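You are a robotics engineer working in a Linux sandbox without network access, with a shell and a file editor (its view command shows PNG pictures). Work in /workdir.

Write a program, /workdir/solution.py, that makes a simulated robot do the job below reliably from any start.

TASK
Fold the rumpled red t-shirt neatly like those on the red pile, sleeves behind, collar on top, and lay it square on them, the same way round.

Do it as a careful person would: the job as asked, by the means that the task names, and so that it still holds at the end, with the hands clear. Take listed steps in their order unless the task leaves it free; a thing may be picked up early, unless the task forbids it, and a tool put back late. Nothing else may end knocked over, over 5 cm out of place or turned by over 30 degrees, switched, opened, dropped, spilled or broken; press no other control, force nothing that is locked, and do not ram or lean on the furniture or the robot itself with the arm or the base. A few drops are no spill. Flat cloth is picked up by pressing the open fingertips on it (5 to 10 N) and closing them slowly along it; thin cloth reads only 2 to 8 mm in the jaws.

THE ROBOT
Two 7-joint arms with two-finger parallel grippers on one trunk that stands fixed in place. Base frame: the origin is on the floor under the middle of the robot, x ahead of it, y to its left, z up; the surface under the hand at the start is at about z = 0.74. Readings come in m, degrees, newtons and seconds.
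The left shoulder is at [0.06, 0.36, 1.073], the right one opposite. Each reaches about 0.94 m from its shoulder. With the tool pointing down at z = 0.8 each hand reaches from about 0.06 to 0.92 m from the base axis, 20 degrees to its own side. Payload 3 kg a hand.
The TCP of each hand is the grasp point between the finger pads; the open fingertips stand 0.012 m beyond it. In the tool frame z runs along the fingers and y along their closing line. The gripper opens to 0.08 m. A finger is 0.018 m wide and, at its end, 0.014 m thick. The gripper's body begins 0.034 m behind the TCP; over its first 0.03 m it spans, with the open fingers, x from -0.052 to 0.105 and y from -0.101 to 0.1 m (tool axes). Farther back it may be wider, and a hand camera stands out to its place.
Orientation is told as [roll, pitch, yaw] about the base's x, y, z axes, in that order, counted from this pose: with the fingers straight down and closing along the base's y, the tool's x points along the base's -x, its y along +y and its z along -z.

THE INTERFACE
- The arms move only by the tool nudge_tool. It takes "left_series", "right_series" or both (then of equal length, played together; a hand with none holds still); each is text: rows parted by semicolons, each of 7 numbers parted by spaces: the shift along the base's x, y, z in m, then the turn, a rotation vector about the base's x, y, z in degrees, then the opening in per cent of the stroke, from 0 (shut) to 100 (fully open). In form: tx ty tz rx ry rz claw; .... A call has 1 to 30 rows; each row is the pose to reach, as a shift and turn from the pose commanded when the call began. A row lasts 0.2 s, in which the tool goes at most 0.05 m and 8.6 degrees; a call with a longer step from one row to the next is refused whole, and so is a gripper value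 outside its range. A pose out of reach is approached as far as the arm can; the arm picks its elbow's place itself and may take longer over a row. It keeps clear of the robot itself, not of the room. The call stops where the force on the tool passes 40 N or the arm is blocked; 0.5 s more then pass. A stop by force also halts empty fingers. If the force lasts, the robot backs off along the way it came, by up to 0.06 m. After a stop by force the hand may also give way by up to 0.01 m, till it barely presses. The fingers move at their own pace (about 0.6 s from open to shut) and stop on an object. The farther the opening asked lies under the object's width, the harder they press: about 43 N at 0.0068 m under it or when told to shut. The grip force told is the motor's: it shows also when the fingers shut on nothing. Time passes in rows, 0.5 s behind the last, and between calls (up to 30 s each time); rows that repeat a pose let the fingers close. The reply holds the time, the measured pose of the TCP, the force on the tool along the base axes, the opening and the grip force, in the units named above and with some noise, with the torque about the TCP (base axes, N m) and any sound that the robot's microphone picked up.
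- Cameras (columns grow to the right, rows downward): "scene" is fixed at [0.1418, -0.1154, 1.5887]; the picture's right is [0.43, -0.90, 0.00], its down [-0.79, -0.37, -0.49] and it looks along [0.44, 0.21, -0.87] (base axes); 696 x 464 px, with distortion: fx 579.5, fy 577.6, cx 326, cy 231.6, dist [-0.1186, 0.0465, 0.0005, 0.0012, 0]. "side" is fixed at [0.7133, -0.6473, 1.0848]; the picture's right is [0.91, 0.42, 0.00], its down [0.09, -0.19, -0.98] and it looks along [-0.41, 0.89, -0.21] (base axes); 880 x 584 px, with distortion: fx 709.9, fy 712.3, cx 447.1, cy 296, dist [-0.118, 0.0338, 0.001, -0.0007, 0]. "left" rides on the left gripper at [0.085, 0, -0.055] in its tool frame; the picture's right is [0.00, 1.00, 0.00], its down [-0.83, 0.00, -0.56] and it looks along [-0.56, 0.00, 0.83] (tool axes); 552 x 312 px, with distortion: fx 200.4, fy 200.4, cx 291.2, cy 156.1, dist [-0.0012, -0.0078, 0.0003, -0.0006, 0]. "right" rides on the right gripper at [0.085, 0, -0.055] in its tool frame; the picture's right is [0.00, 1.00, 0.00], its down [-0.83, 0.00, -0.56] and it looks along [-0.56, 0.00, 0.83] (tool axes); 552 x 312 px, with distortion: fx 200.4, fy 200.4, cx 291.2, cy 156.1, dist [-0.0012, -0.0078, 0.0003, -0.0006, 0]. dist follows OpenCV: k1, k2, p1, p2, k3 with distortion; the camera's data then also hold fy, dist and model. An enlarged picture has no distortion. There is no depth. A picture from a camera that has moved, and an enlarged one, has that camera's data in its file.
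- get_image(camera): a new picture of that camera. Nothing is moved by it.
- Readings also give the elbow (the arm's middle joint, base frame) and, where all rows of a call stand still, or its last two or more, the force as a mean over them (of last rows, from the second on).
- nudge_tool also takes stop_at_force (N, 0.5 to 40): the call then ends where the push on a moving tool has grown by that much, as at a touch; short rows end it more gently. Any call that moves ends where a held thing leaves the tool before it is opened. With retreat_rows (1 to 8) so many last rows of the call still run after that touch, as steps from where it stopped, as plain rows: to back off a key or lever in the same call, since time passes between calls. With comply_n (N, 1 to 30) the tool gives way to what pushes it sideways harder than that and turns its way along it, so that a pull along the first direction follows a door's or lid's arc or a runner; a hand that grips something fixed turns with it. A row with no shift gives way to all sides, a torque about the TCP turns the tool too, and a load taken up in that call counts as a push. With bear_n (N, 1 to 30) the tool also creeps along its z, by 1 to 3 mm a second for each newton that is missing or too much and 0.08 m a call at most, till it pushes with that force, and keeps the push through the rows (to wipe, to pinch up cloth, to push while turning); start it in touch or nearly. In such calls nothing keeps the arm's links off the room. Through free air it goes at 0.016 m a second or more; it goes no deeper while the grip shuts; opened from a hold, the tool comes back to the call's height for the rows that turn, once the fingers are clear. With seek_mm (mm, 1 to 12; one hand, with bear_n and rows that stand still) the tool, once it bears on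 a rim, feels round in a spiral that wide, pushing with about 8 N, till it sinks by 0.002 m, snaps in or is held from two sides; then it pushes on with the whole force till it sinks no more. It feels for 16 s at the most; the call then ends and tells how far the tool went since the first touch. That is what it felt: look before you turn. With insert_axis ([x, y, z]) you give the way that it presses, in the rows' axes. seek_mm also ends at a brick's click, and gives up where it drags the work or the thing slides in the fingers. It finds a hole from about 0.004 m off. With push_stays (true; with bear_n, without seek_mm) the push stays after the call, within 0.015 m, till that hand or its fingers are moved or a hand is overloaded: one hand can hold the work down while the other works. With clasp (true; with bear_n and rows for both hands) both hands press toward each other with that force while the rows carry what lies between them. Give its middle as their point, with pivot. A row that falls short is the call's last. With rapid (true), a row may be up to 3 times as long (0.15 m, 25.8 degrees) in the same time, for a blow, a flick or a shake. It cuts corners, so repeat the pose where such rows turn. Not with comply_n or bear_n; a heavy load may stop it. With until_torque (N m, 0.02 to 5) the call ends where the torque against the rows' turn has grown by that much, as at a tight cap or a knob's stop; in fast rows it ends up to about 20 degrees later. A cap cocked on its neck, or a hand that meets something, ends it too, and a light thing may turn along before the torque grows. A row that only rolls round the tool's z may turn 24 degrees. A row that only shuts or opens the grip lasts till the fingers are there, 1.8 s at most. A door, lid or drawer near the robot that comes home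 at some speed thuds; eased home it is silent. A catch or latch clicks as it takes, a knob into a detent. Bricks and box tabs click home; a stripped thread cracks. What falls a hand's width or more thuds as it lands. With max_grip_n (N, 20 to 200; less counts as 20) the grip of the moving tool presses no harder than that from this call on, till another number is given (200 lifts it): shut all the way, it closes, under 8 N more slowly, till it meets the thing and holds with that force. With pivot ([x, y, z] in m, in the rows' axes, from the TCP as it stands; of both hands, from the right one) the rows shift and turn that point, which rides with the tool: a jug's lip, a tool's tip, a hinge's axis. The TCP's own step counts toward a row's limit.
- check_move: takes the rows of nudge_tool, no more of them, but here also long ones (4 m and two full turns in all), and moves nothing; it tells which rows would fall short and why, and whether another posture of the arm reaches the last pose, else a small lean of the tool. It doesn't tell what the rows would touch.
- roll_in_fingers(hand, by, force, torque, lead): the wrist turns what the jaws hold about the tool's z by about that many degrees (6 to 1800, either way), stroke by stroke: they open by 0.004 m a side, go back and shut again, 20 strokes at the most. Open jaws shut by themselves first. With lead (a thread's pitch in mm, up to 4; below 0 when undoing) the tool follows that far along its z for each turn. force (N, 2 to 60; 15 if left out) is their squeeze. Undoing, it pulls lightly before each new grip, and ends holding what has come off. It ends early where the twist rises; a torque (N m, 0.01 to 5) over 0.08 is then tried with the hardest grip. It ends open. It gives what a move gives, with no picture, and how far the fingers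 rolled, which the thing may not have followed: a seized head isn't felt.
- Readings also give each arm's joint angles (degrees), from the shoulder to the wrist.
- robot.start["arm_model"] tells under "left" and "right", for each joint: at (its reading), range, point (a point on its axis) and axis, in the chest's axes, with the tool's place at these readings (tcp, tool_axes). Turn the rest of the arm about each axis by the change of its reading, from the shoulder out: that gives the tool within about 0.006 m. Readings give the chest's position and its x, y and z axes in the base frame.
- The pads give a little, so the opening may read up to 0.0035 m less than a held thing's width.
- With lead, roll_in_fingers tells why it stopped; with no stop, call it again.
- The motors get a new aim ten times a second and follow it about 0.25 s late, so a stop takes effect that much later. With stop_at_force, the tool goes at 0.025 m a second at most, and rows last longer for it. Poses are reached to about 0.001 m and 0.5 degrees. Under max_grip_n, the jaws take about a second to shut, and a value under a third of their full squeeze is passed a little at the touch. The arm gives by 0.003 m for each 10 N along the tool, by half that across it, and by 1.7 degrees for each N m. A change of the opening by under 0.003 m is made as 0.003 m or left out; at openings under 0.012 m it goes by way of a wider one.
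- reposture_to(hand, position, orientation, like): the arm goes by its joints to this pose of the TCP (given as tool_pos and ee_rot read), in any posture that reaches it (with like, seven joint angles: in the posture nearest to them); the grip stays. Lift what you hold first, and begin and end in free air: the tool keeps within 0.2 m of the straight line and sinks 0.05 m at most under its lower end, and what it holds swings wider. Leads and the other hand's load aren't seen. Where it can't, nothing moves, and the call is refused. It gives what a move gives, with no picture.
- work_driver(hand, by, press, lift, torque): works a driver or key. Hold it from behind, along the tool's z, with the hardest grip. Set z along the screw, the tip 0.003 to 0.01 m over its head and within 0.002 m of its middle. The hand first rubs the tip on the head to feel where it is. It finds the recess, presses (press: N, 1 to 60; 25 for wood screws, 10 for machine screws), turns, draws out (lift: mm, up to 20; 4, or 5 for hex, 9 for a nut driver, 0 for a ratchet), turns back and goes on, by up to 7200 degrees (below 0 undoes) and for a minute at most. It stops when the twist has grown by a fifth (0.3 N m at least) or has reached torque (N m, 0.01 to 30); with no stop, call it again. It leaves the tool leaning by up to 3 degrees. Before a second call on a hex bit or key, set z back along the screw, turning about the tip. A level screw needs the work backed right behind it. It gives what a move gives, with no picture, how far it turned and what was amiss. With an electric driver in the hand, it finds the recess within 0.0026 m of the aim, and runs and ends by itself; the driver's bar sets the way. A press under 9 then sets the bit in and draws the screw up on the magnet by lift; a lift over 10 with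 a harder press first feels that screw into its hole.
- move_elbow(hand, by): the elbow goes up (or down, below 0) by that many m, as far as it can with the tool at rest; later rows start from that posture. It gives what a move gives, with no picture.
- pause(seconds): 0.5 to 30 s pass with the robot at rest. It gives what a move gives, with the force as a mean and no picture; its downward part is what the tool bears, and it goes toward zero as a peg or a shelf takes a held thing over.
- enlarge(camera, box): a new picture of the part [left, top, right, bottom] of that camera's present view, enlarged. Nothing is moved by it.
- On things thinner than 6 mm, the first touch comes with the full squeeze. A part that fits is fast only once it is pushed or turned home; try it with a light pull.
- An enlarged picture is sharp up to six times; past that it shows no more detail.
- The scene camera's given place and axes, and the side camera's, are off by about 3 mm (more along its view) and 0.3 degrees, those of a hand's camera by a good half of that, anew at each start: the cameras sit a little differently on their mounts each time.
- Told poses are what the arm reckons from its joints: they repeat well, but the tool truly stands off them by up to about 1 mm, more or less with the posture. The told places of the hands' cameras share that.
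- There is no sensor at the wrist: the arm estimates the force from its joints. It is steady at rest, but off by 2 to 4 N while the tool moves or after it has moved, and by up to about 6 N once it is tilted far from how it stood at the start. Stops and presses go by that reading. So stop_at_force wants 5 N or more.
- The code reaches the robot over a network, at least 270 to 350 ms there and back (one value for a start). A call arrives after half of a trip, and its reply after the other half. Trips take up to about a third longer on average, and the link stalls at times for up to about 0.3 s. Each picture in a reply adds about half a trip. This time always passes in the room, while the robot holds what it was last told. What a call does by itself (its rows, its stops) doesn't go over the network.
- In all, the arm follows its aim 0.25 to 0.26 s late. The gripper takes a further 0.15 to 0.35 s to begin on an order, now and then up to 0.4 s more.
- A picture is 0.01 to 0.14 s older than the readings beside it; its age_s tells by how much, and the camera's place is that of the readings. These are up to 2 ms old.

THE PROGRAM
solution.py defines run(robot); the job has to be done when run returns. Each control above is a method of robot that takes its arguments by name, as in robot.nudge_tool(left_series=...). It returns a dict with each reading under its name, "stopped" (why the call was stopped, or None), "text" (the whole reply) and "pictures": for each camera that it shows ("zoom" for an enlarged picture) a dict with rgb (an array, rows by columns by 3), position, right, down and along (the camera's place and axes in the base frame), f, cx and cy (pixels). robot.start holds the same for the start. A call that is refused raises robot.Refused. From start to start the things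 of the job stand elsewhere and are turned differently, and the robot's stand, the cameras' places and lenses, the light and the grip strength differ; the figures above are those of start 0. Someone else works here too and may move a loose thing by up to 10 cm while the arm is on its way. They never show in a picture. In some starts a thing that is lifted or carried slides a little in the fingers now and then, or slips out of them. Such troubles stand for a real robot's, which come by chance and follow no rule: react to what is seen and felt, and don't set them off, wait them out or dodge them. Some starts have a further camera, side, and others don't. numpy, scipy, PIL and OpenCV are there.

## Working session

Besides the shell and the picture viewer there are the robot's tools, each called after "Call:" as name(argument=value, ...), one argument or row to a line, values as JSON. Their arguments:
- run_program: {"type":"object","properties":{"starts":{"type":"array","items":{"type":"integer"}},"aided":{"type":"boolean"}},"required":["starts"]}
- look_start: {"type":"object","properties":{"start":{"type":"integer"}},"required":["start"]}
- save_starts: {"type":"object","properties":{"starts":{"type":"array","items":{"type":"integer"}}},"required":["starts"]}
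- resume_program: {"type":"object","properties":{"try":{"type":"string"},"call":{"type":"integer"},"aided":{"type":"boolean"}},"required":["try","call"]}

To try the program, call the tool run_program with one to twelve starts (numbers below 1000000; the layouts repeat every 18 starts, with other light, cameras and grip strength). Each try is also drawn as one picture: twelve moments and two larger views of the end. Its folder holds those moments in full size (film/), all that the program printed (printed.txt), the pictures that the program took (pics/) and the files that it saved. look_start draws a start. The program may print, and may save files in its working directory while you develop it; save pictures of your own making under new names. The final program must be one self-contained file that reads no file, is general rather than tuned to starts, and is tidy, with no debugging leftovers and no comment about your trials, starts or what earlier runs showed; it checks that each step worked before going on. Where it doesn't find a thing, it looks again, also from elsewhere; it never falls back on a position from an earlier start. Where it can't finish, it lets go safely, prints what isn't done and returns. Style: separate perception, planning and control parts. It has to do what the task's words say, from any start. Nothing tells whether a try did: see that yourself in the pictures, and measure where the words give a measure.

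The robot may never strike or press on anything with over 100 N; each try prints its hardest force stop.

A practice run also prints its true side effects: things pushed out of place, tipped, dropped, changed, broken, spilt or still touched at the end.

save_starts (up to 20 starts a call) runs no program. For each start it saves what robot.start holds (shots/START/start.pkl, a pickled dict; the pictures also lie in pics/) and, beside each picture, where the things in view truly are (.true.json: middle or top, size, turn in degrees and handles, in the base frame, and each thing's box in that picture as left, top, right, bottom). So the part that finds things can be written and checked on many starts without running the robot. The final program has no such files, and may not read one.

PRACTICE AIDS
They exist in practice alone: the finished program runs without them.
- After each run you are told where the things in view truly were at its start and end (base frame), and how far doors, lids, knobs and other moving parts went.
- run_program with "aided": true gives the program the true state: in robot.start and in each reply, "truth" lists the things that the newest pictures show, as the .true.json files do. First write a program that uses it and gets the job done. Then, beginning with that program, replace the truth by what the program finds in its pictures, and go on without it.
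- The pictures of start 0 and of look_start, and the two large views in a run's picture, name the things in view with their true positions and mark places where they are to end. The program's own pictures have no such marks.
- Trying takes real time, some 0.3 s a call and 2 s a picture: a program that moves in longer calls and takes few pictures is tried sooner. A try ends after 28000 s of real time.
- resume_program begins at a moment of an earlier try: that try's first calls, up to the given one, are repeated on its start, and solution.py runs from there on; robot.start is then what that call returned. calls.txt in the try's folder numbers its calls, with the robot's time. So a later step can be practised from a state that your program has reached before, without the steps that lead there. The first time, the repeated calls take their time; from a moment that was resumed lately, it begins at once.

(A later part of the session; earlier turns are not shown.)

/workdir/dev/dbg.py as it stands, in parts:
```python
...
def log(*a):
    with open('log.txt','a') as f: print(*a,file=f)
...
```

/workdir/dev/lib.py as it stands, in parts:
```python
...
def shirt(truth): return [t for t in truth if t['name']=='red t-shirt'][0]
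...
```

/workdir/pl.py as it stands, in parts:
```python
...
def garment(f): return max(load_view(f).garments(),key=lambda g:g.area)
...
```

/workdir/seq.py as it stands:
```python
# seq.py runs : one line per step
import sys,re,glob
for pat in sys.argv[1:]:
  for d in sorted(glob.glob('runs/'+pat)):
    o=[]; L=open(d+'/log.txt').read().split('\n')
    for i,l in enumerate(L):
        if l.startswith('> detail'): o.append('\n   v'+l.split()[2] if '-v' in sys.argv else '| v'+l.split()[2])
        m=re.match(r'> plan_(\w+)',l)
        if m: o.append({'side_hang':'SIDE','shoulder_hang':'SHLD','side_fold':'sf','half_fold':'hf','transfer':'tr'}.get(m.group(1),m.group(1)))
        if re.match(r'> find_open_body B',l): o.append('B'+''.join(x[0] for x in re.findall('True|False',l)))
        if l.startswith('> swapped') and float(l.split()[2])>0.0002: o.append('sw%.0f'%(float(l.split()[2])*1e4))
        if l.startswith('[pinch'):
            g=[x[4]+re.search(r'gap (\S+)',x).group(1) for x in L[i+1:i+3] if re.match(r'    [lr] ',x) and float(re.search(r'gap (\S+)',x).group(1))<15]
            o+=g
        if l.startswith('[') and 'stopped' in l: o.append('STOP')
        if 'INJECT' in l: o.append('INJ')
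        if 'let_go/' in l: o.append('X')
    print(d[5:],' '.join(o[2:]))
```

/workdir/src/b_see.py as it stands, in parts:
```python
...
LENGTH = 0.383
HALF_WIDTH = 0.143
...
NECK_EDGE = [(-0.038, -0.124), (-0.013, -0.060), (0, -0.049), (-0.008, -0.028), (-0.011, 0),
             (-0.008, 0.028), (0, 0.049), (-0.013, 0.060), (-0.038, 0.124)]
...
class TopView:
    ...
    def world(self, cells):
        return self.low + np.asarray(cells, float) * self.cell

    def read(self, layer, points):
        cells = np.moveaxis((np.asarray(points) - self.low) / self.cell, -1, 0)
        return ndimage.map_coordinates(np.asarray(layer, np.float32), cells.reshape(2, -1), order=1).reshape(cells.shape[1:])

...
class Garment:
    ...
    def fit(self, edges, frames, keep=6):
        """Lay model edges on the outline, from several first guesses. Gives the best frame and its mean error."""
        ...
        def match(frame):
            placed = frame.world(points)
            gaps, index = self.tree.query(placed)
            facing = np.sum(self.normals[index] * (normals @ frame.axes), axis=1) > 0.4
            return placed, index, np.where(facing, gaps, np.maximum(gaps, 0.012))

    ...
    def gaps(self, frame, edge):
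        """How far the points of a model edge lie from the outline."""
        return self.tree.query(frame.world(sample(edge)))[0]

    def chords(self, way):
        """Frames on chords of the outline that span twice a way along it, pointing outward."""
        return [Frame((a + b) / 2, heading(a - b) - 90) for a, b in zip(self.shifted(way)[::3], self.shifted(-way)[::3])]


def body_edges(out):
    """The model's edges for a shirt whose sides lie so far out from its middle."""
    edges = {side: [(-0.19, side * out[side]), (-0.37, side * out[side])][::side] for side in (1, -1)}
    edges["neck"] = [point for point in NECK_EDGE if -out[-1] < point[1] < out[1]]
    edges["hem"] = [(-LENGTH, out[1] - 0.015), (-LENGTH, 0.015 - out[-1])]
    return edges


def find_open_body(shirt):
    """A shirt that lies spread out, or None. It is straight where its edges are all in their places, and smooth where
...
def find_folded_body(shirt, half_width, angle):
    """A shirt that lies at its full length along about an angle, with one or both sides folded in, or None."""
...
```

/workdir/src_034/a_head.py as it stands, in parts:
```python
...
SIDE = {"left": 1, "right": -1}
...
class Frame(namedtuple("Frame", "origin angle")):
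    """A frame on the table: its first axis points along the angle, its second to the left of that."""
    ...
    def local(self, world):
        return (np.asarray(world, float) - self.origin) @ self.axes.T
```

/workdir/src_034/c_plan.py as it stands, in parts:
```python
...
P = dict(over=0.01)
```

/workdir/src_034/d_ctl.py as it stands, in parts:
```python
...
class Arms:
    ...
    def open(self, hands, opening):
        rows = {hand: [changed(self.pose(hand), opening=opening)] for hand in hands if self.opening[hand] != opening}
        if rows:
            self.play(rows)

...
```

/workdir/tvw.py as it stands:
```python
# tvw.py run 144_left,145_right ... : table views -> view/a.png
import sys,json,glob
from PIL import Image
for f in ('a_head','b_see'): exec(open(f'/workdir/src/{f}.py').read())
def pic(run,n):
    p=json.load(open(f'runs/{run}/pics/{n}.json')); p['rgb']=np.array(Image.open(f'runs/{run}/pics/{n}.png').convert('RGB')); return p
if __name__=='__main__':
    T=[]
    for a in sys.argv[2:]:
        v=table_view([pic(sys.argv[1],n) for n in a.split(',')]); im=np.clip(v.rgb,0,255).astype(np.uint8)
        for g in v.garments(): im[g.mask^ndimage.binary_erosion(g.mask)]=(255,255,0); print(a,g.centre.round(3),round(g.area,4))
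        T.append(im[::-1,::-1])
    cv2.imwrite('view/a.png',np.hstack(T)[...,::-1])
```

View /workdir/view/a.png

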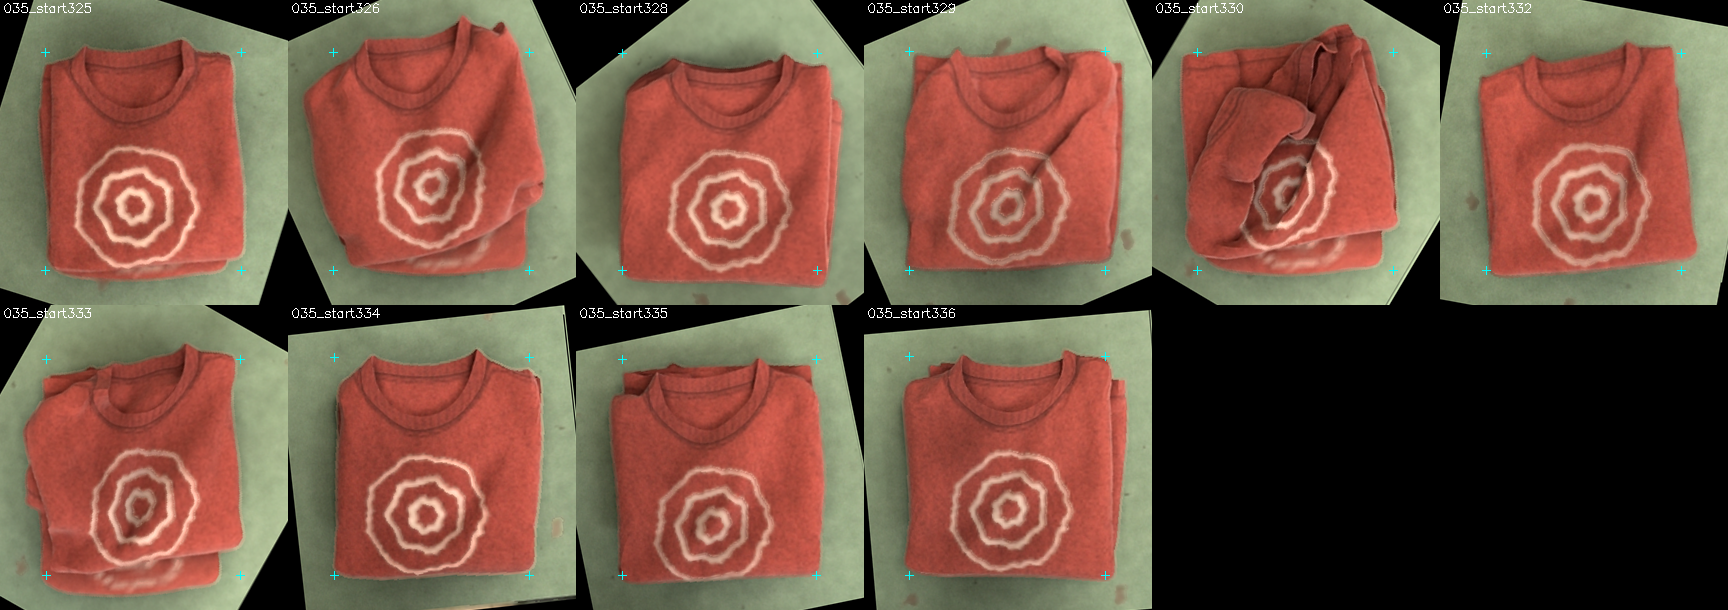

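```bash
cd /workdir && python3 vv.py 6 0.55 '035_start326:6-13' '035_start330:8-11' '035_start333:17-21' '035_start329:10-13'; awk '/plan_transfer/{p=1} p' runs/035_start326/log.txt | grep -E -A1 '^> (find|plan)|^\[pinch|^\[carry' | grep -v '^--' | cut -c1-140 | head -48;  awk '/plan_transfer/{p=1} p' runs/035_start333/log.txt | grep -E '^>|^\[go' -A0 | grep -v '^--' | cut -c1-140
```

```text
(898, 1092, 3)
> plan_transfer M[{l:(0.613 -0.027 0.767 45.000 7.596 -7.596 42.000)} {l:l[(0.613 -0.027 0.767 45.000 7.596 -7.596 0.000) (0.722 -0.020 0.77
[go] t=244.0 real=1112 
> find_on_pile P[F[(0.530 0.315) -17.3] 0.1801 0.1972 (0.021 -0.030 0.020 -0.029 0.019 -0.029 0.018 -0.028) (0.009 -0.093 0.006 -0.090 0.003
> plan_tug M[{l:(0.511 0.233 0.807 -107.321 10.256 -3.198 42.000)} {l:l[(0.511 0.233 0.822 -107.321 10.256 -3.198 0.000) (0.512 0.233 0.825 
[go] t=274.7 real=1333 
> find_on_pile P[F[(0.526 0.307) -13.3] 0.1801 0.1972 (0.021 -0.030 0.020 -0.029 0.019 -0.029 0.018 -0.028) (0.009 -0.093 0.006 -0.090 0.003
> plan_tug M[{l:(0.513 0.224 0.807 -103.321 10.454 -2.475 42.000)} {l:l[(0.513 0.224 0.822 -103.321 10.454 -2.475 0.000) (0.512 0.233 0.825 
[go] t=311.6 real=1496 
> find_on_pile P[F[(0.526 0.304) -12.3] 0.1801 0.1972 (0.021 -0.030 0.020 -0.029 0.019 -0.029 0.018 -0.028) (0.009 -0.093 0.006 -0.090 0.003
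> plan_tug M[{l:(0.514 0.221 0.807 -102.321 10.496 -2.292 42.000)} {l:l[(0.514 0.221 0.822 -102.321 10.496 -2.292 0.000) (0.512 0.233 0.825 
[go] t=343.0 real=1624 
> find_on_pile P[F[(0.524 0.299) -10.3] 0.1801 0.1972 (0.021 -0.030 0.020 -0.029 0.019 -0.029 0.018 -0.028) (0.009 -0.093 0.006 -0.090 0.003
[go] t=375.2 real=1761 
> plan_transfer M[{l:(0.657 0.062 0.767 41.825 7.164 -8.005 42.000)} {l:l[(0.657 0.062 0.767 41.825 7.164 -8.005 0.000) (0.790 0.098 0.775 5
[go] t=631.9 real=2266 
> swapped 0.00000
[go] t=660.6 real=2393 
> detail 20 G((0.646 0.432) a0.034 p30.0)
[go] t=668.2 real=2405 
[go] t=671.7 real=2409 
[go] t=681.2 real=2421 
[go] t=683.6 real=2423 
> detail 21 G((0.646 0.432) a0.034 p32.0)
> find_on_pile P[F[(0.580 0.386) 35.6] 0.1813 0.1786 (0.021 -0.040 0.020 -0.039 0.020 -0.039 0.019 -0.038) (0.013 -0.089 0.010 -0.087 0.007 
> plan_tug None
[go] t=691.4 real=2434 
```

View /workdir/view/a.png

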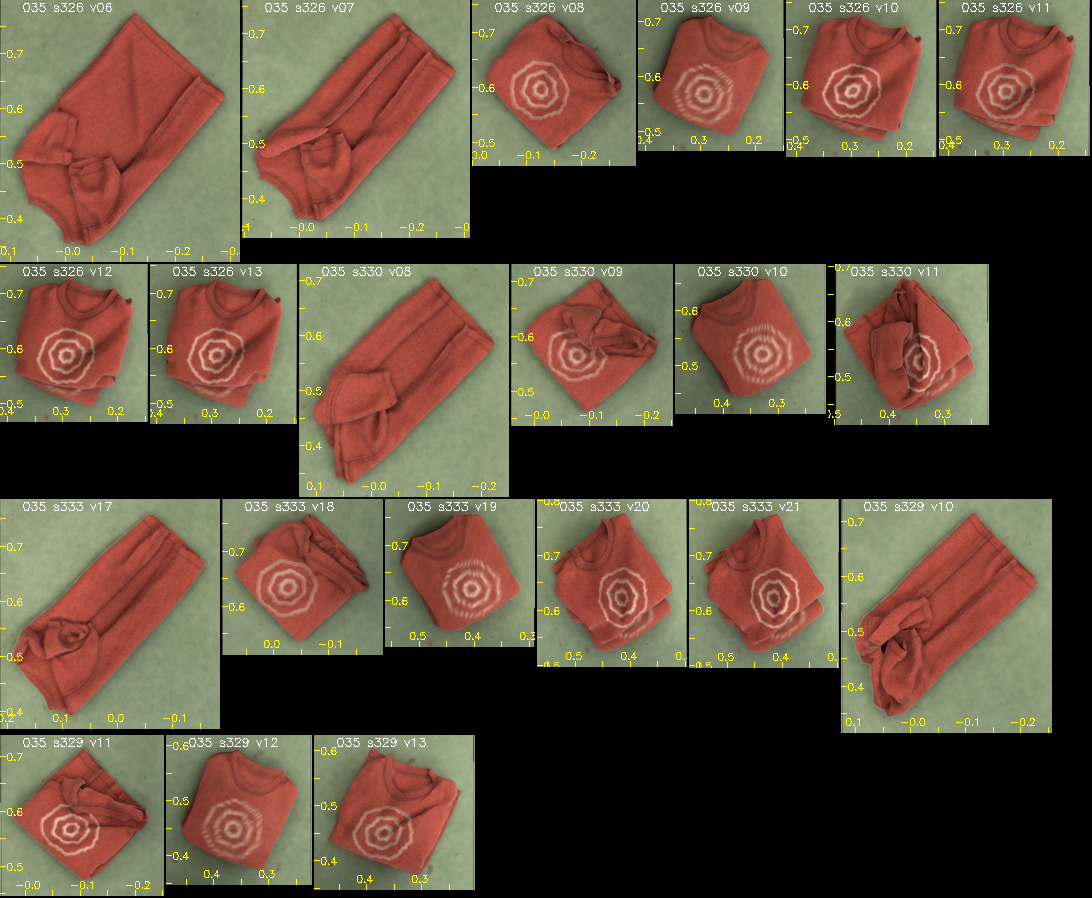

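```bash
cd /workdir && awk '/plan_transfer/{p=1} p' runs/035_start326/log.txt | grep -A1 -E 'pinch/|carry|move' | grep -E '^    l|^\[' | paste - - | cut -c1-150 | head -24; echo; awk '/plan_transfer/{p=1} p' runs/035_start333/log.txt | head -24 | cut -c1-150;  ls runs/035_start333/pics | grep png | tail -14 | tr '\n' ' '; awk '/INJECT/{p=1} p' runs/035_start324/log.txt | grep -E 'find_cuff|plan_side_h' | head -3 | cut -c1-200;  awk '/INJECT/{p=1} p' runs/035_start327/log.txt | grep -E -B3 'out of reach' | head -20 | cut -c1-250
```

```text
> plan_transfer M[{l:(0.657 0.062 0.767 41.825 7.164 -8.005 42.000)} {l:l[(0.657 0.062 0.767 41.825 7.164 -8.005 0.000) (0.790 0.098 0.775 5.468 0.000
[go] t=631.9 real=2266 
    l 0.657 0.062 0.857 | 42 8 -8 | F 1 2 1 | gap 79.9 | el 0.28 0.25 1.29 | q 26 33 0 108 8 29 62
[_iplay/open] t=633.8 real=2267 
    l 0.657 0.062 0.857 | 42 7 -8 | F 1 2 1 | gap 33.3 | el 0.28 0.25 1.29 | q 26 33 0 108 8 29 61
> swapped 0.00000
[_iplay/pinch] t=636.3 real=2273 
    l 0.658 0.061 0.767 | 42 7 -8 | F 1 0 1 | gap 33.3 | el 0.31 0.24 1.24 | q 25 44 1 105 9 22 60
[_iplay/pinch] t=638.6 real=2284 
    l 0.659 0.061 0.763 | 42 7 -8 | F -0 4 5 | gap 2.7 | el 0.31 0.24 1.24 | q 25 45 1 104 9 21 60
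[_iplay] t=652.6 real=2373 
    l 0.560 0.461 0.808 | 116 -0 0 | F 2 -1 3 | gap 2.2 | el 0.26 0.35 1.33 | q 10 23 -19 134 18 25 92
[_iplay/release] t=655.2 real=2388 
    l 0.543 0.452 0.897 | 116 -0 -0 | F 1 2 -1 | gap 36.2 | el 0.18 0.36 1.38 | q 16 8 -26 139 6 35 101
[go] t=660.6 real=2393 
    l 0.651 0.371 1.115 | -90 -0 15 | F -1 -1 -2 | gap 36.2 | el 0.18 0.35 1.38 | q 17 7 -14 104 -14 70 -82
[_iplay/open] t=662.8 real=2395 
    l 0.651 0.371 1.115 | -90 -0 15 | F -1 -0 -2 | gap 80.1 | el 0.18 0.35 1.38 | q 17 7 -14 104 -14 71 -82
> detail 20 G((0.646 0.432) a0.034 p30.0)
[go] t=668.2 real=2405 
    l 0.420 0.320 1.160 | -90 0 -0 | F 2 -0 -0 | gap 80.1 | el -0.06 0.38 1.38 | q 7 -36 -1 140 -0 76 -83
[go] t=671.7 real=2409 
    r 0.658 -0.043 1.195 | 90 0 -15 | F 1 -0 0 | gap 80.1 | el 0.26 -0.22 1.29 | q 38 33 -10 54 -8 101 -62
[_iplay/open] t=675.9 real=2416 
327_right.png 328_zoom.png 331_scene.png 339_scene.png 340_left.png 341_right.png 342_zoom.png 345_scene.png 346_right.png 347_left.png 354_scene.png 355_left.png 356_right.png 357_zoom.png > find_cuff_and_hem t[C[(0.588 -0.267) 42.2 132.2] C[(0.700 -0.161) -137.7 -227.7]]
> plan_side_hang M[{l:(0.688 -0.160 0.758 -47.691 8.414 -9.244 42.000), r:(0.592 -0.255 0.758 42.222 11.108 10.080 42.000)} {r:l[(0.360 -0.080 1.210 70.000 0.000 0.000 0.000) (0.360 -0.080 1.170 70.00
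> find_cuff_and_hem t[C[(0.588 -0.267) 42.1 132.1] C[(0.700 -0.161) -137.7 -227.7]]
[_iplay/pinch] t=294.8 real=1423 
    l 0.545 0.207 0.758 | -34 13 -8 | F 0 -2 1 | gap 33.6 | el 0.28 0.29 1.30 | q 14 31 10 136 50 -3 -62
    r 0.777 0.129 0.767 | 202 23 10 | F -1 1 -1 | gap 33.3 | el 0.32 -0.18 1.00 | q 36 88 -2 26 -5 41 -163
    !! ['right hand out of reach, approached as far as the arm can: row 3 (row 3: the arm is stretched; short by 0.009 m and 1.0 degrees)']
--
[_iplay/pinch] t=323.9 real=1475 
    l 0.544 0.205 0.757 | -30 13 -7 | F -1 0 3 | gap 33.6 | el 0.28 0.28 1.30 | q 16 32 10 136 50 -4 -57
    r 0.775 0.130 0.757 | 207 23 11 | F -0 0 -0 | gap 33.6 | el 0.32 -0.18 1.00 | q 34 88 2 28 -8 39 -168
    !! ['right hand out of reach, approached as far as the arm can: row 1 (row 1: the arm is stretched; short by 0.0 m and 0.0 degrees)']
--
[_iplay/pinch] t=353.5 real=1533 
    l 0.544 0.204 0.758 | -30 13 -7 | F -0 -0 3 | gap 33.6 | el 0.28 0.28 1.30 | q 16 32 9 136 51 -4 -57
    r 0.774 0.130 0.756 | 211 21 13 | F -0 3 1 | gap 33.3 | el 0.32 -0.18 1.01 | q 32 87 7 30 -11 38 -172
    !! ['right hand out of reach, approached as far as the arm can: row 1 (row 1: the arm is stretched; short by 0.0 m and 0.0 degrees)']
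--
[_iplay/pinch] t=382.8 real=1594 
    l 0.544 0.203 0.757 | -28 13 -7 | F 0 0 5 | gap 33.3 | el 0.28 0.28 1.30 | q 18 32 8 136 49 -4 -53
    r 0.775 0.131 0.756 | 214 21 14 | F -0 1 3 | gap 33.3 | el 0.32 -0.18 1.00 | q 31 89 11 28 -14 39 -177
    !! ['right hand out of reach, approached as far as the arm can: row 2 (row 2: the arm is stretched; short by 0.0 m and 0.0 degrees)']
--
```

```bash
cd /workdir && awk '/plan_transfer/{p=1} p' runs/035_start326/log.txt | grep -A1 -E '/pinch' | grep -E '^    l' | cut -c1-150 | head -14; python3 tvw.py 035_start333 340_left,341_right 346_right,347_left; cp view/a.png view/b.png;  python3 vv.py 6 0.6 '035_start324:8' '035_start327:6-20' '035_start336:6-12'; python3 -c "
import cv2,numpy as np
a,b=cv2.imread('view/a.png'),cv2.imread('view/b.png'); w=max(a.shape[1],b.shape[1]); P=lambda x:np.pad(x,((0,0),(0,w-x.shape[1]),(0,0))); cv2.imwrite('view/a.png',np.vstack([P(b),P(a)]))"
```

```text
    l 0.613 -0.026 0.767 | 45 8 -8 | F 0 -0 1 | gap 34.2 | el 0.29 0.20 1.24 | q 36 45 -1 104 7 21 74
    l 0.614 -0.027 0.761 | 45 8 -8 | F -1 0 6 | gap 1.7 | el 0.29 0.19 1.24 | q 36 46 -1 103 7 20 74
    l 0.511 0.233 0.807 | -107 10 -3 | F 0 0 1 | gap 33.6 | el 0.23 0.30 1.35 | q 20 18 -3 149 12 3 -101
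    l 0.513 0.233 0.797 | -107 10 -3 | F -1 0 6 | gap 0.0 | el 0.23 0.30 1.34 | q 20 20 -2 148 12 1 -101
    l 0.516 0.236 0.825 | -107 10 -3 | F 1 0 0 | gap 33.9 | el 0.21 0.31 1.36 | q 21 15 -4 149 10 6 -100
    l 0.517 0.235 0.808 | -107 10 -3 | F -0 -1 1 | gap 33.9 | el 0.23 0.31 1.35 | q 19 18 -1 148 11 4 -101
    l 0.519 0.234 0.796 | -107 10 -4 | F -1 1 6 | gap 0.0 | el 0.24 0.30 1.34 | q 18 20 -0 147 12 2 -101
    l 0.521 0.239 0.825 | -107 10 -3 | F 0 0 -0 | gap 33.9 | el 0.21 0.31 1.36 | q 20 15 -3 148 9 6 -100
    l 0.521 0.239 0.807 | -107 10 -3 | F 1 1 0 | gap 33.9 | el 0.23 0.31 1.35 | q 18 19 -2 147 10 4 -101
    l 0.522 0.238 0.803 | -107 10 -3 | F 1 0 0 | gap 0.0 | el 0.23 0.31 1.34 | q 18 20 -1 147 10 3 -101
    l 0.512 0.224 0.807 | -103 10 -3 | F 1 0 0 | gap 33.9 | el 0.23 0.31 1.35 | q 16 18 -0 148 -5 3 -82
    l 0.513 0.223 0.801 | -103 11 -3 | F 1 0 1 | gap 0.0 | el 0.23 0.31 1.34 | q 17 19 -1 148 -5 2 -82
    l 0.517 0.228 0.827 | -103 10 -3 | F -1 -2 -1 | gap 33.9 | el 0.21 0.32 1.36 | q 14 15 1 148 -4 6 -84
    l 0.518 0.227 0.808 | -103 11 -2 | F -1 -1 1 | gap 33.9 | el 0.23 0.31 1.35 | q 17 18 -2 147 -6 4 -81
340_left,341_right [0.645 0.435] 0.0435
340_left,341_right [0.673 0.635] 0.0121
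346_right,347_left [0.641 0.476] 0.0535
(1162, 1677, 3)
```

View /workdir/view/a.png

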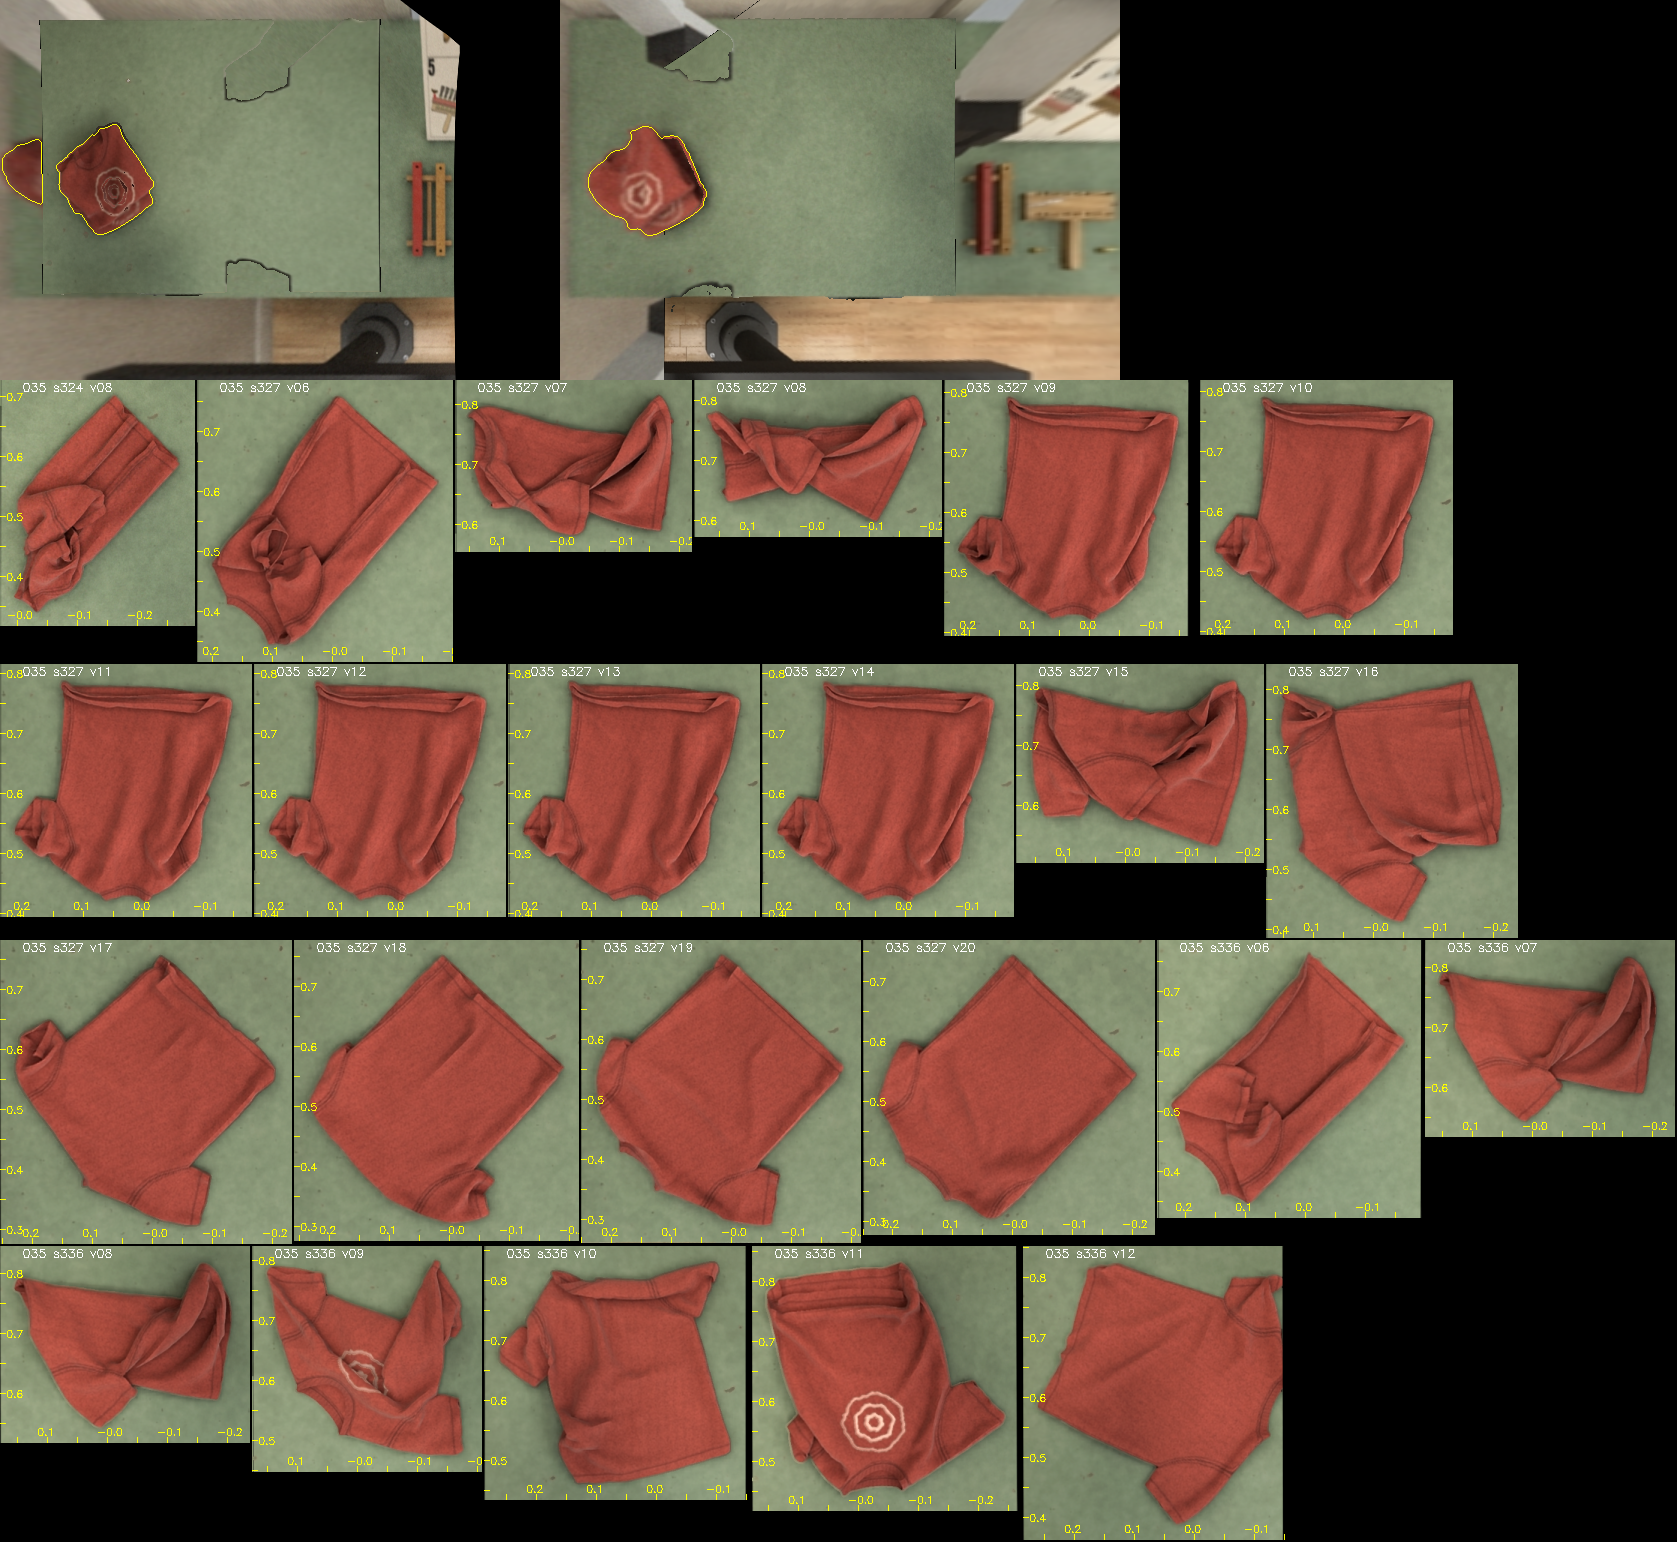

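```bash
cd /workdir && python3 vv.py 7 0.5 '035_start333:3-9' '035_start329:3-7' '035_start328:7-9' '034_start318:3-6' '034_start313:3-4'
```

```text
(787, 1704, 3)
```

View /workdir/view/a.png

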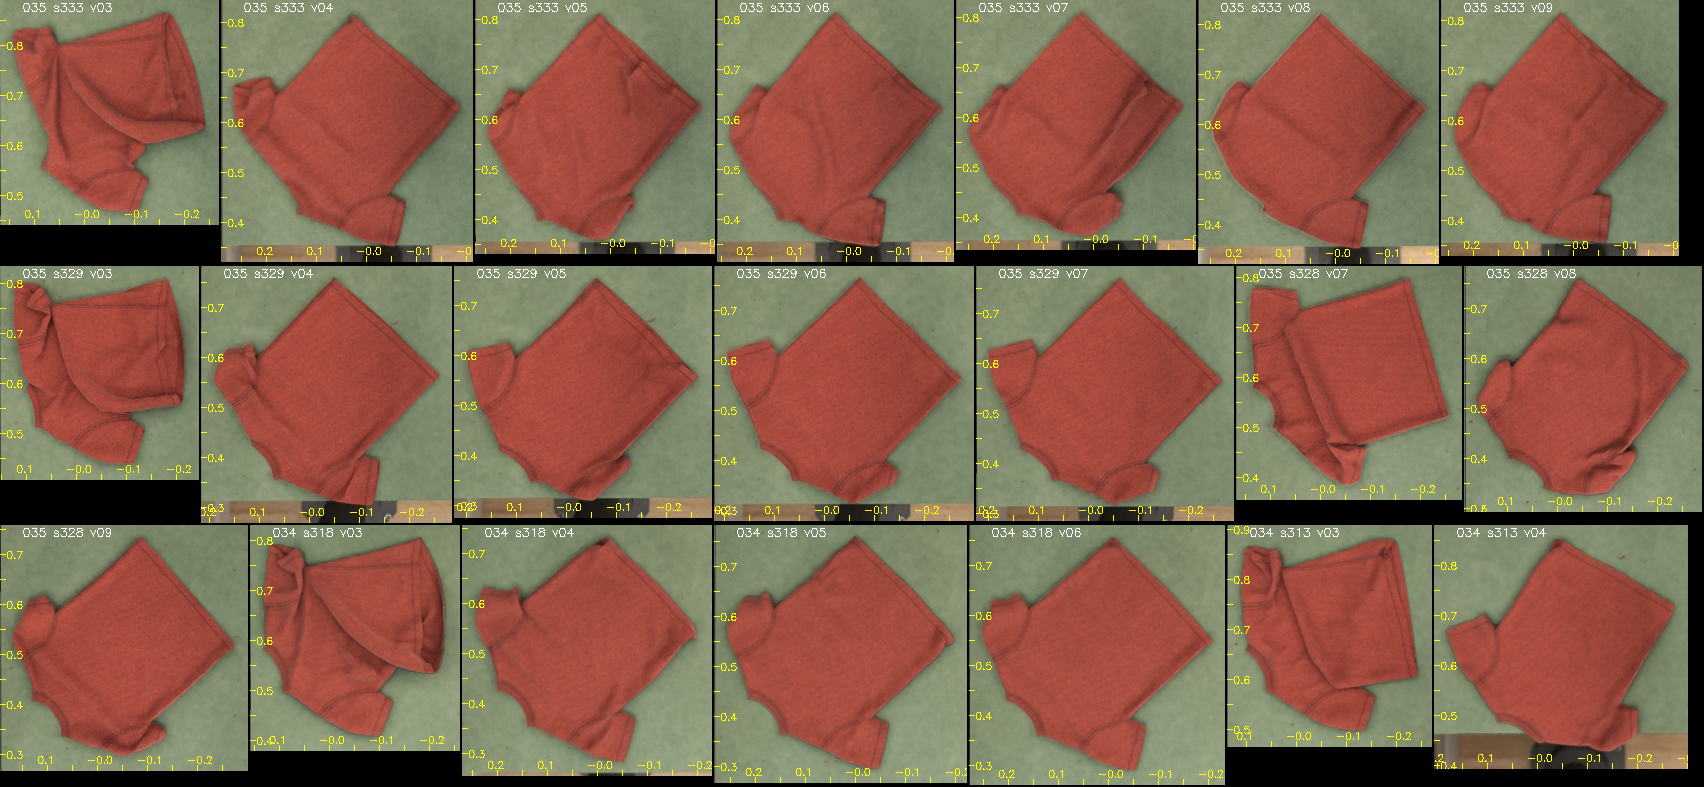

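```bash
cd /workdir && cat > ob.py <<'EOF'
exec(open('/workdir/pl.py').read().split("tiles=[]")[0])
def feat(shirt):
    edges = body_edges({1: HALF_WIDTH, -1: HALF_WIDTH})
    from_hem = [Frame(hem.world((-LENGTH, 0)), hem.angle + 180) for hem in shirt.chords(HALF_WIDTH - 0.015)]
    frame, error = shirt.fit(edges.values(), shirt.chords(0.052) + from_hem)
    along, across = frame.local(shirt.outline).T
    sl=[(side * across[along > -0.2]).max(initial=0) for side in (1, -1)]
    co=[shirt.gaps(frame, [(-LENGTH + 0.07, side * HALF_WIDTH), (-LENGTH, side * HALF_WIDTH)]).max() for side in (1, -1)]
    return 'n%.0f s%.0f/%.0f c%.0f/%.0f e%.0f'%(shirt.gaps(frame,NECK_EDGE).mean()*1e3,*np.array(sl+co)*1e3,1e3*max(shirt.gaps(frame, edge).mean() for edge in edges.values()))
for pat in sys.argv[1:]:
  for d in sorted(glob.glob('runs/'+pat)):
    L=open(d+'/log.txt').read().split('\n'); o=[]; prev=None
    for l in L:
        if l.startswith('> detail'): n=int(l.split()[2]); cur=n
        m=re.match(r'> plan_(\w+)',l)
        if m:
            if prev=='shoulder_hang': o.append(feat(garment(d+'/v%02d.npz'%cur))+{'shoulder_hang':' >','side_hang':' SIDE','side_fold':' OK'}.get(m.group(1),'?'))
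            prev=m.group(1)
    print(d[5:8],d[14:],' '.join(o))
EOF
python3 ob.py '032_*' '033_*' '034_*' '035_*'
```

```text
032 199 n3 s221/221 c2/11 e3 OK
032 201 n2 s220/218 c9/6 e2 OK n2 s228/223 c1/1 e2 OK n2 s228/229 c10/2 e2 OK n2 s228/229 c4/2 e2 OK n2 s230/228 c14/2 e3 OK
032 203 n2 s182/218 c4/9 e2 > n1 s221/222 c2/3 e2 OK
032 204 n2 s204/232 c11/21 e3 > n1 s214/230 c3/5 e4 OK
032 205 n16 s217/214 c7/7 e16 >
032 206 
032 207 n2 s228/209 c3/19 e4 > n2 s189/215 c3/3 e2 > n1 s225/209 c5/4 e3 OK n3 s231/207 c10/2 e3 OK n1 s227/217 c16/1 e3 OK
032 208 n3 s219/212 c4/8 e3 OK n10 s226/226 c6/3 e10 > n13 s229/223 c5/3 e13 > n13 s230/222 c5/3 e13 > n14 s232/221 c4/3 e14 >
032 210 
032 211 n2 s195/211 c10/11 e2 > n1 s229/224 c3/2 e1 OK n2 s217/228 c4/2 e2 OK n2 s210/227 c21/2 e5 OK
032 212 n11 s222/199 c2/4 e11 > n2 s223/217 c5/3 e2 OK n2 s228/202 c11/1 e3 OK
032 213 n3 s219/208 c7/6 e3 OK n2 s225/198 c7/4 e5 > n2 s229/210 c7/3 e5 OK n2 s228/214 c2/2 e2 OK n2 s226/221 c5/2 e2 OK n1 s227/204 c9/1 e2 OK
033 218 n2 s215/209 c4/22 e5 > n2 s218/215 c4/5 e3 OK
033 219 n3 s225/228 c7/10 e3 OK
033 222 n4 s224/206 c25/11 e9 > n1 s225/226 c3/3 e1 OK
033 223 n2 s219/214 c12/13 e3 OK
033 224 n3 s185/229 c3/28 e4 > n2 s221/230 c3/8 e2 OK
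033 225 n2 s219/221 c4/21 e6 > n2 s213/217 c2/3 e2 OK
033 226 n3 s234/229 c2/3 e3 OK
033 228 n6 s223/220 c3/9 e6 OK
033 229 n4 s227/213 c7/8 e4 OK
033 231 n2 s222/216 c3/12 e2 OK
033 232 n1 s225/198 c9/5 e4 > n3 s225/196 c5/4 e3 > n3 s226/224 c3/3 e3 OK
033 241 n7 s210/192 c8/2 e7 > n19 s187/166 c9/3 e19 >
034 306 n2 s191/212 c7/4 e2 > n2 s216/220 c5/2 e2 OK
034 308 n3 s228/216 c9/12 e3 OK
034 309 n6 s222/224 c13/4 e6 OK
034 310 n1 s221/207 c10/8 e2 OK
034 313 n3 s203/227 c6/15 e4 OK
034 314 n2 s224/224 c16/2 e6 > n2 s227/223 c2/2 e2 OK
034 315 n3 s219/200 c4/8 e3 > n2 s221/223 c6/2 e4 OK
034 316 n2 s227/220 c2/8 e2 OK
034 318 n5 s219/221 c14/23 e5 > n2 s225/201 c5/9 e2 > n2 s228/211 c2/8 e2 OK
034 321 n3 s227/224 c21/5 e4 > n3 s228/223 c4/4 e3 OK
034 322 n2 s225/223 c4/15 e2 > n3 s227/226 c4/4 e3 OK
034 323 n2 s225/207 c3/15 e2 > n3 s228/216 c4/5 e3 OK
035 324 n2 s208/206 c2/27 e4 > n2 s209/218 c2/6 e2 OK
035 325 n3 s227/225 c4/9 e3 OK
035 326 n3 s225/218 c3/6 e3 OK
035 327 n3 s222/210 c11/9 e3 OK n22 s223/207 c12/10 e22 > n14 s209/161 c8/6 e14 > n18 s226/177 c8/8 e18 > n6 s144/175 c5/4 e6 SIDE
035 328 n4 s222/191 c13/12 e4 > n1 s224/212 c2/4 e1 OK n7 s163/174 c14/5 e7 > n4 s184/198 c7/2 e4 OK
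035 329 n11 s224/197 c2/7 e11 > n2 s170/222 c5/5 e4 > n1 s192/226 c2/3 e2 > n2 s200/227 c3/2 e3 OK
035 330 n2 s225/209 c21/7 e3 > n2 s227/218 c9/4 e2 OK
035 332 n2 s223/226 c3/8 e2 OK
035 333 n17 s225/225 c4/5 e17 > n8 s175/170 c7/6 e8 > n9 s227/166 c3/2 e9 > n4 s192/160 c7/4 e4 > n10 s230/177 c4/2 e10 > n7 s223/177 c5/2 e7 OK n2 s234/178 c4/4 e4 OK
035 334 n2 s214/228 c2/2 e2 OK
035 335 n2 s225/214 c3/12 e3 OK n3 s215/189 c3/6 e3 > n4 s215/223 c4/8 e4 OK
035 336 n2 s223/230 c2/12 e3 OK n1 s225/228 c3/7 e3 OK
```

```bash
cd /workdir && python3 lm.py '035_*'; python3 pl.py '035_*'; python3 seq.py '033_*' '034_*' '035_*' | sed -E 's/^(...)_start(...).*(hf [^|]*).*(tr l[^|]*).*/\1 \2 \3 \4/' | grep -v SIDE; cat > nk.py <<'EOF'
exec(open('/workdir/pl.py').read().split("tiles=[]")[0])
for pat in sys.argv[1:]:
  for d in sorted(glob.glob('runs/'+pat)):
    L=open(d+'/log.txt').read().split('\n'); o=[]
    for l in L:
        if l.startswith('> detail'): cur=int(l.split()[2])
        if l.startswith(('> plan_half_fold','> plan_side_fold')):
            g=garment(d+'/v%02d.npz'%cur); b=None if find_open_body(g) else find_folded_body(g,0.088,142)
            if b:
                n=g.gaps(b.frame,[(-0.022,-0.082),*NECK_EDGE[1:-1],(-0.022,0.082)]); loc=b.frame.local(g.outline)
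                o.append('v%d f%d n%.0f/%.0f st%.0f'%(cur,len(b.folded),n.mean()*1e3,n.max()*1e3,1e3*max((s*loc[:,1]).max() for s in b.folded)-88))
    print(d[5:8],d[14:],' | '.join(o))
EOF
python3 nk.py '033_*' '034_*' '035_*'
```

```text
035_start325 [185. 170.  81.   8.] [189. 170.  87.  -4.] 0.98 True
035_start326 [180. 197.  72.   2.] [189. 171.  86.  -5.] 0.96 True
035_start328 [204. 183.  89.   1.] [188. 169.  85.  -4.] 0.92 True
035_start329 [179. 182.  81.   1.] [190. 171.  86.  -5.] 0.97 True
035_start330 [182. 182.  99.   3.] [189. 170.  87.  -4.] 0.96 True
035_start332 [186. 175.  81.  -4.] [188. 170.  86.  -4.] 0.95 True
035_start333 [181. 179.  86.   0.] [188. 169.  86.  -4.] 0.99 True
035_start334 [195. 172.  88.  10.] [189. 170.  85.  -5.] 0.96 True
035_start335 [187. 179.  90.   7.] [187. 169.  84.  -5.] 0.97 True
035_start336 [200. 182.  88.   3.] [190. 171.  86.  -5.] 0.94 True
035_start325 hd  17 turn  66 pk 185x170 ring0  53   8 ring1  54   8 | L  -2   5 R   1  -7 fold   8 top  11
035_start326 hd -24 turn  21 pk 180x197 ring0  62   3 ring1  72   2 | L   1  26 R  -4   2 fold   3 top  31
035_start328 hd -38 turn  11 pk 204x183 ring0  68  -2 ring1  52  -9 | L   2  -3 R  13  20 fold  13 top  -2
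035_start329 hd -23 turn  21 pk 179x182 ring0  54   1 ring1  54   1 | L   1  -1 R   9  14 fold  -1 top   5
035_start330 hd  31 turn  81 pk 182x182 ring0  53  -1 ring1  52  -7 | L  10  15 R   1  -8 fold   3 top  24
035_start332 hd  10 turn  55 pk 186x175 ring0  59  -5 ring1  57  -4 | L  -2   6 R  12  -4 fold   4 top   9
035_start333 hd  30 turn  78 pk 181x179 ring0  54  -0 ring1  49   1 | L   4  12 R   1  -8 fold  16 top  13
035_start334 hd  -6 turn  46 pk 195x172 ring0  57  10 ring1  55   5 | L  -1  -3 R   4   9 fold   2 top   6
035_start335 hd -11 turn  34 pk 187x179 ring0  49   7 ring1  47   8 | L   3  10 R   4   1 fold   6 top   0
035_start336 hd  -5 turn  40 pk 200x182 ring0  63   2 ring1  57  -2 | L   3   5 R   9  17 fold   3 top   5
033 218 hf l1.8 r1.8  tr l5.1 
033 219 hf l1.8 r3.2  tr l4.6 
033 222 hf l2.8 r1.8  tr l3.7 
033 223 hf l1.7 r4.8  tr l3.7 
033 224 hf l5.8 r4.0  tr l4.1 
033 225 hf l4.4 r2.0  tr l3.5 
033 226 hf l1.9 r2.7  tr l6.4 
033 228 hf l2.9 r5.8  tr l4.3 
033 229 hf l3.0 r2.7  tr l4.9 
033 231 hf l2.1 r3.5  tr l6.1 STOP STOP X X STOP X X X X STOP X X X X X X
033 232 hf l2.2 r3.5 X X X X X X  tr l2.2 
034 306 hf l2.5 r2.0  tr l2.0 
034 308 hf l2.5 r1.6  tr l5.0 
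034 309 hf l2.4 r1.6  tr l5.1 
034 310 hf l2.2 r0.0 r2.0  tr l5.0 
034 313 hf l2.3 r5.1  tr l4.8 
034 314 hf l0.0 r3.5 l2.0  tr l5.9 
034 315 hf l2.3 r1.9  tr l4.2 
034 316 hf l0.0 r1.9 l2.2  tr l1.9 
034 318 hf l3.1 r1.7  tr l5.6 
034 321 hf l1.7 r0.0 r3.0 STOP X X  tr l5.0 
034 322 hf l2.4 r2.0  tr l4.8 
034 323 hf l2.6 r2.6  tr l3.7 
033 218 v7 f1 n2/6 st-7 | v8 f2 n4/10 st3
033 219 v6 f1 n2/8 st-12 | v7 f2 n3/8 st7 | v8 f2 n3/7 st7 | v9 f2 n3/8 st6 | v10 f2 n2/10 st9 | v11 f2 n2/9 st8 | v12 f2 n2/10 st9
033 222 v7 f1 n2/5 st-5 | v8 f2 n3/6 st2 | v9 f2 n2/3 st0 | v10 f2 n2/5 st0
033 223 v6 f1 n2/4 st-2 | v7 f2 n2/5 st5
033 224 v7 f1 n2/6 st-1 | v8 f2 n4/16 st3 | v9 f2 n2/16 st-1
033 225 v7 f1 n1/2 st12 | v8 f2 n1/8 st13
033 226 v6 f1 n7/9 st4 | v7 f2 n4/8 st3 | v8 f2 n5/10 st3
033 228 v6 f1 n6/20 st-4 | v7 f2 n5/17 st3
033 229 v6 f1 n2/6 st-1 | v7 f2 n3/7 st3
033 231 v6 f1 n1/3 st1 | v7 f2 n1/3 st5
033 232 v8 f1 n1/6 st-3 | v9 f2 n1/5 st0 | v10 f2 n3/7 st1 | v11 f2 n6/10 st-0
033 241 
034 306 v6 f1 n2/9 st-6 | v7 f2 n2/9 st2
034 308 v5 f1 n1/4 st-5 | v6 f2 n2/6 st-0
034 309 v5 f1 n4/17 st-12 | v6 f2 n7/19 st8
034 310 v5 f1 n2/12 st-6 | v6 f2 n4/11 st4
034 313 v5 f1 n2/7 st-6 | v6 f2 n2/6 st-1
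034 314 v6 f1 n3/5 st-1 | v7 f2 n3/5 st1
034 315 v6 f1 n3/7 st5 | v7 f2 n2/7 st5
034 316 v5 f1 n3/5 st-0 | v6 f2 n1/3 st1
034 318 v7 f1 n2/3 st-1 | v8 f2 n4/7 st0
034 321 v6 f1 n1/6 st-7 | v7 f2 n2/5 st-0
034 322 v6 f1 n2/4 st2 | v7 f2 n3/9 st7
034 323 v6 f1 n2/14 st-9 | v7 f2 n3/7 st2
035 324 v6 f1 n4/7 st3 | v7 f2 n4/8 st5
035 325 v5 f1 n2/8 st-3 | v6 f1 n2/5 st-0 | v7 f2 n2/9 st1
035 326 v5 f1 n2/5 st2 | v6 f1 n4/9 st-1 | v7 f2 n3/7 st5
035 327 v5 f1 n2/10 st-8
035 328 v10 f1 n3/7 st-11 | v11 f2 n5/11 st2
035 329 v8 f1 n1/3 st-1 | v9 f2 n2/8 st0 | v10 f2 n28/55 st0
035 330 v6 f1 n2/7 st-4 | v7 f2 n5/12 st6 | v8 f2 n25/49 st4
035 332 v5 f1 n2/6 st-11 | v6 f2 n3/7 st5 | v7 f2 n3/10 st-0
035 333 v10 f1 n6/19 st3 | v16 f1 n5/10 st5 | v17 f2 n3/11 st2
035 334 v5 f1 n4/6 st0 | v6 f2 n2/6 st5 | v7 f2 n3/10 st7
035 335 v5 f1 n2/10 st-5 | v11 f1 n2/7 st-3 | v12 f2 n2/4 st5
035 336 v5 f1 n2/4 st4 | v14 f1 n3/8 st-4 | v15 f2 n3/11 st-1
```

```bash
cd /workdir && sed -i "s/if l.startswith('\[pinch'):/if l.startswith(('[pinch','[_iplay\/pinch')):/" seq.py && python3 seq.py '035_*' | sed -E 's/^(...)_start(...)/\2/' | grep -oE '^...|hf [^|]*|tr [^|]*' | tr '\n' ' ' | sed -E 's/ (3[0-9][0-9]) /\n\1 /g'; python3 pl.py -p 035_start325 035_start326 035_start328 035_start332 035_start333 035_start334 035_start335 035_start336 034_start322 > /dev/null
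```

```text
324 hf l3.6 r6.7 INJ 
325 hf l2.0 r3.2  tr l2.9 
326 hf l2.5 r2.8  tr l1.7 
327 328 hf l3.2 r3.4  tr l4.6 
329 hf l1.8 r4.7 INJ  hf l1.8 r3.8  tr l4.7 
330 hf l2.6 r3.7 INJ  hf l2.6 r3.9  tr l4.1 
332 hf l2.3 r2.6 INJ  hf l3.0 r2.6  tr l5.3 
333 hf l2.7 r1.7  tr l2.7 
334 hf l2.2 r6.3 INJ  hf l3.0 r4.1  tr l4.1 
335 hf l2.2 r2.0  tr l4.0 
336 hf l3.1 r2.2  tr l4.5  
```

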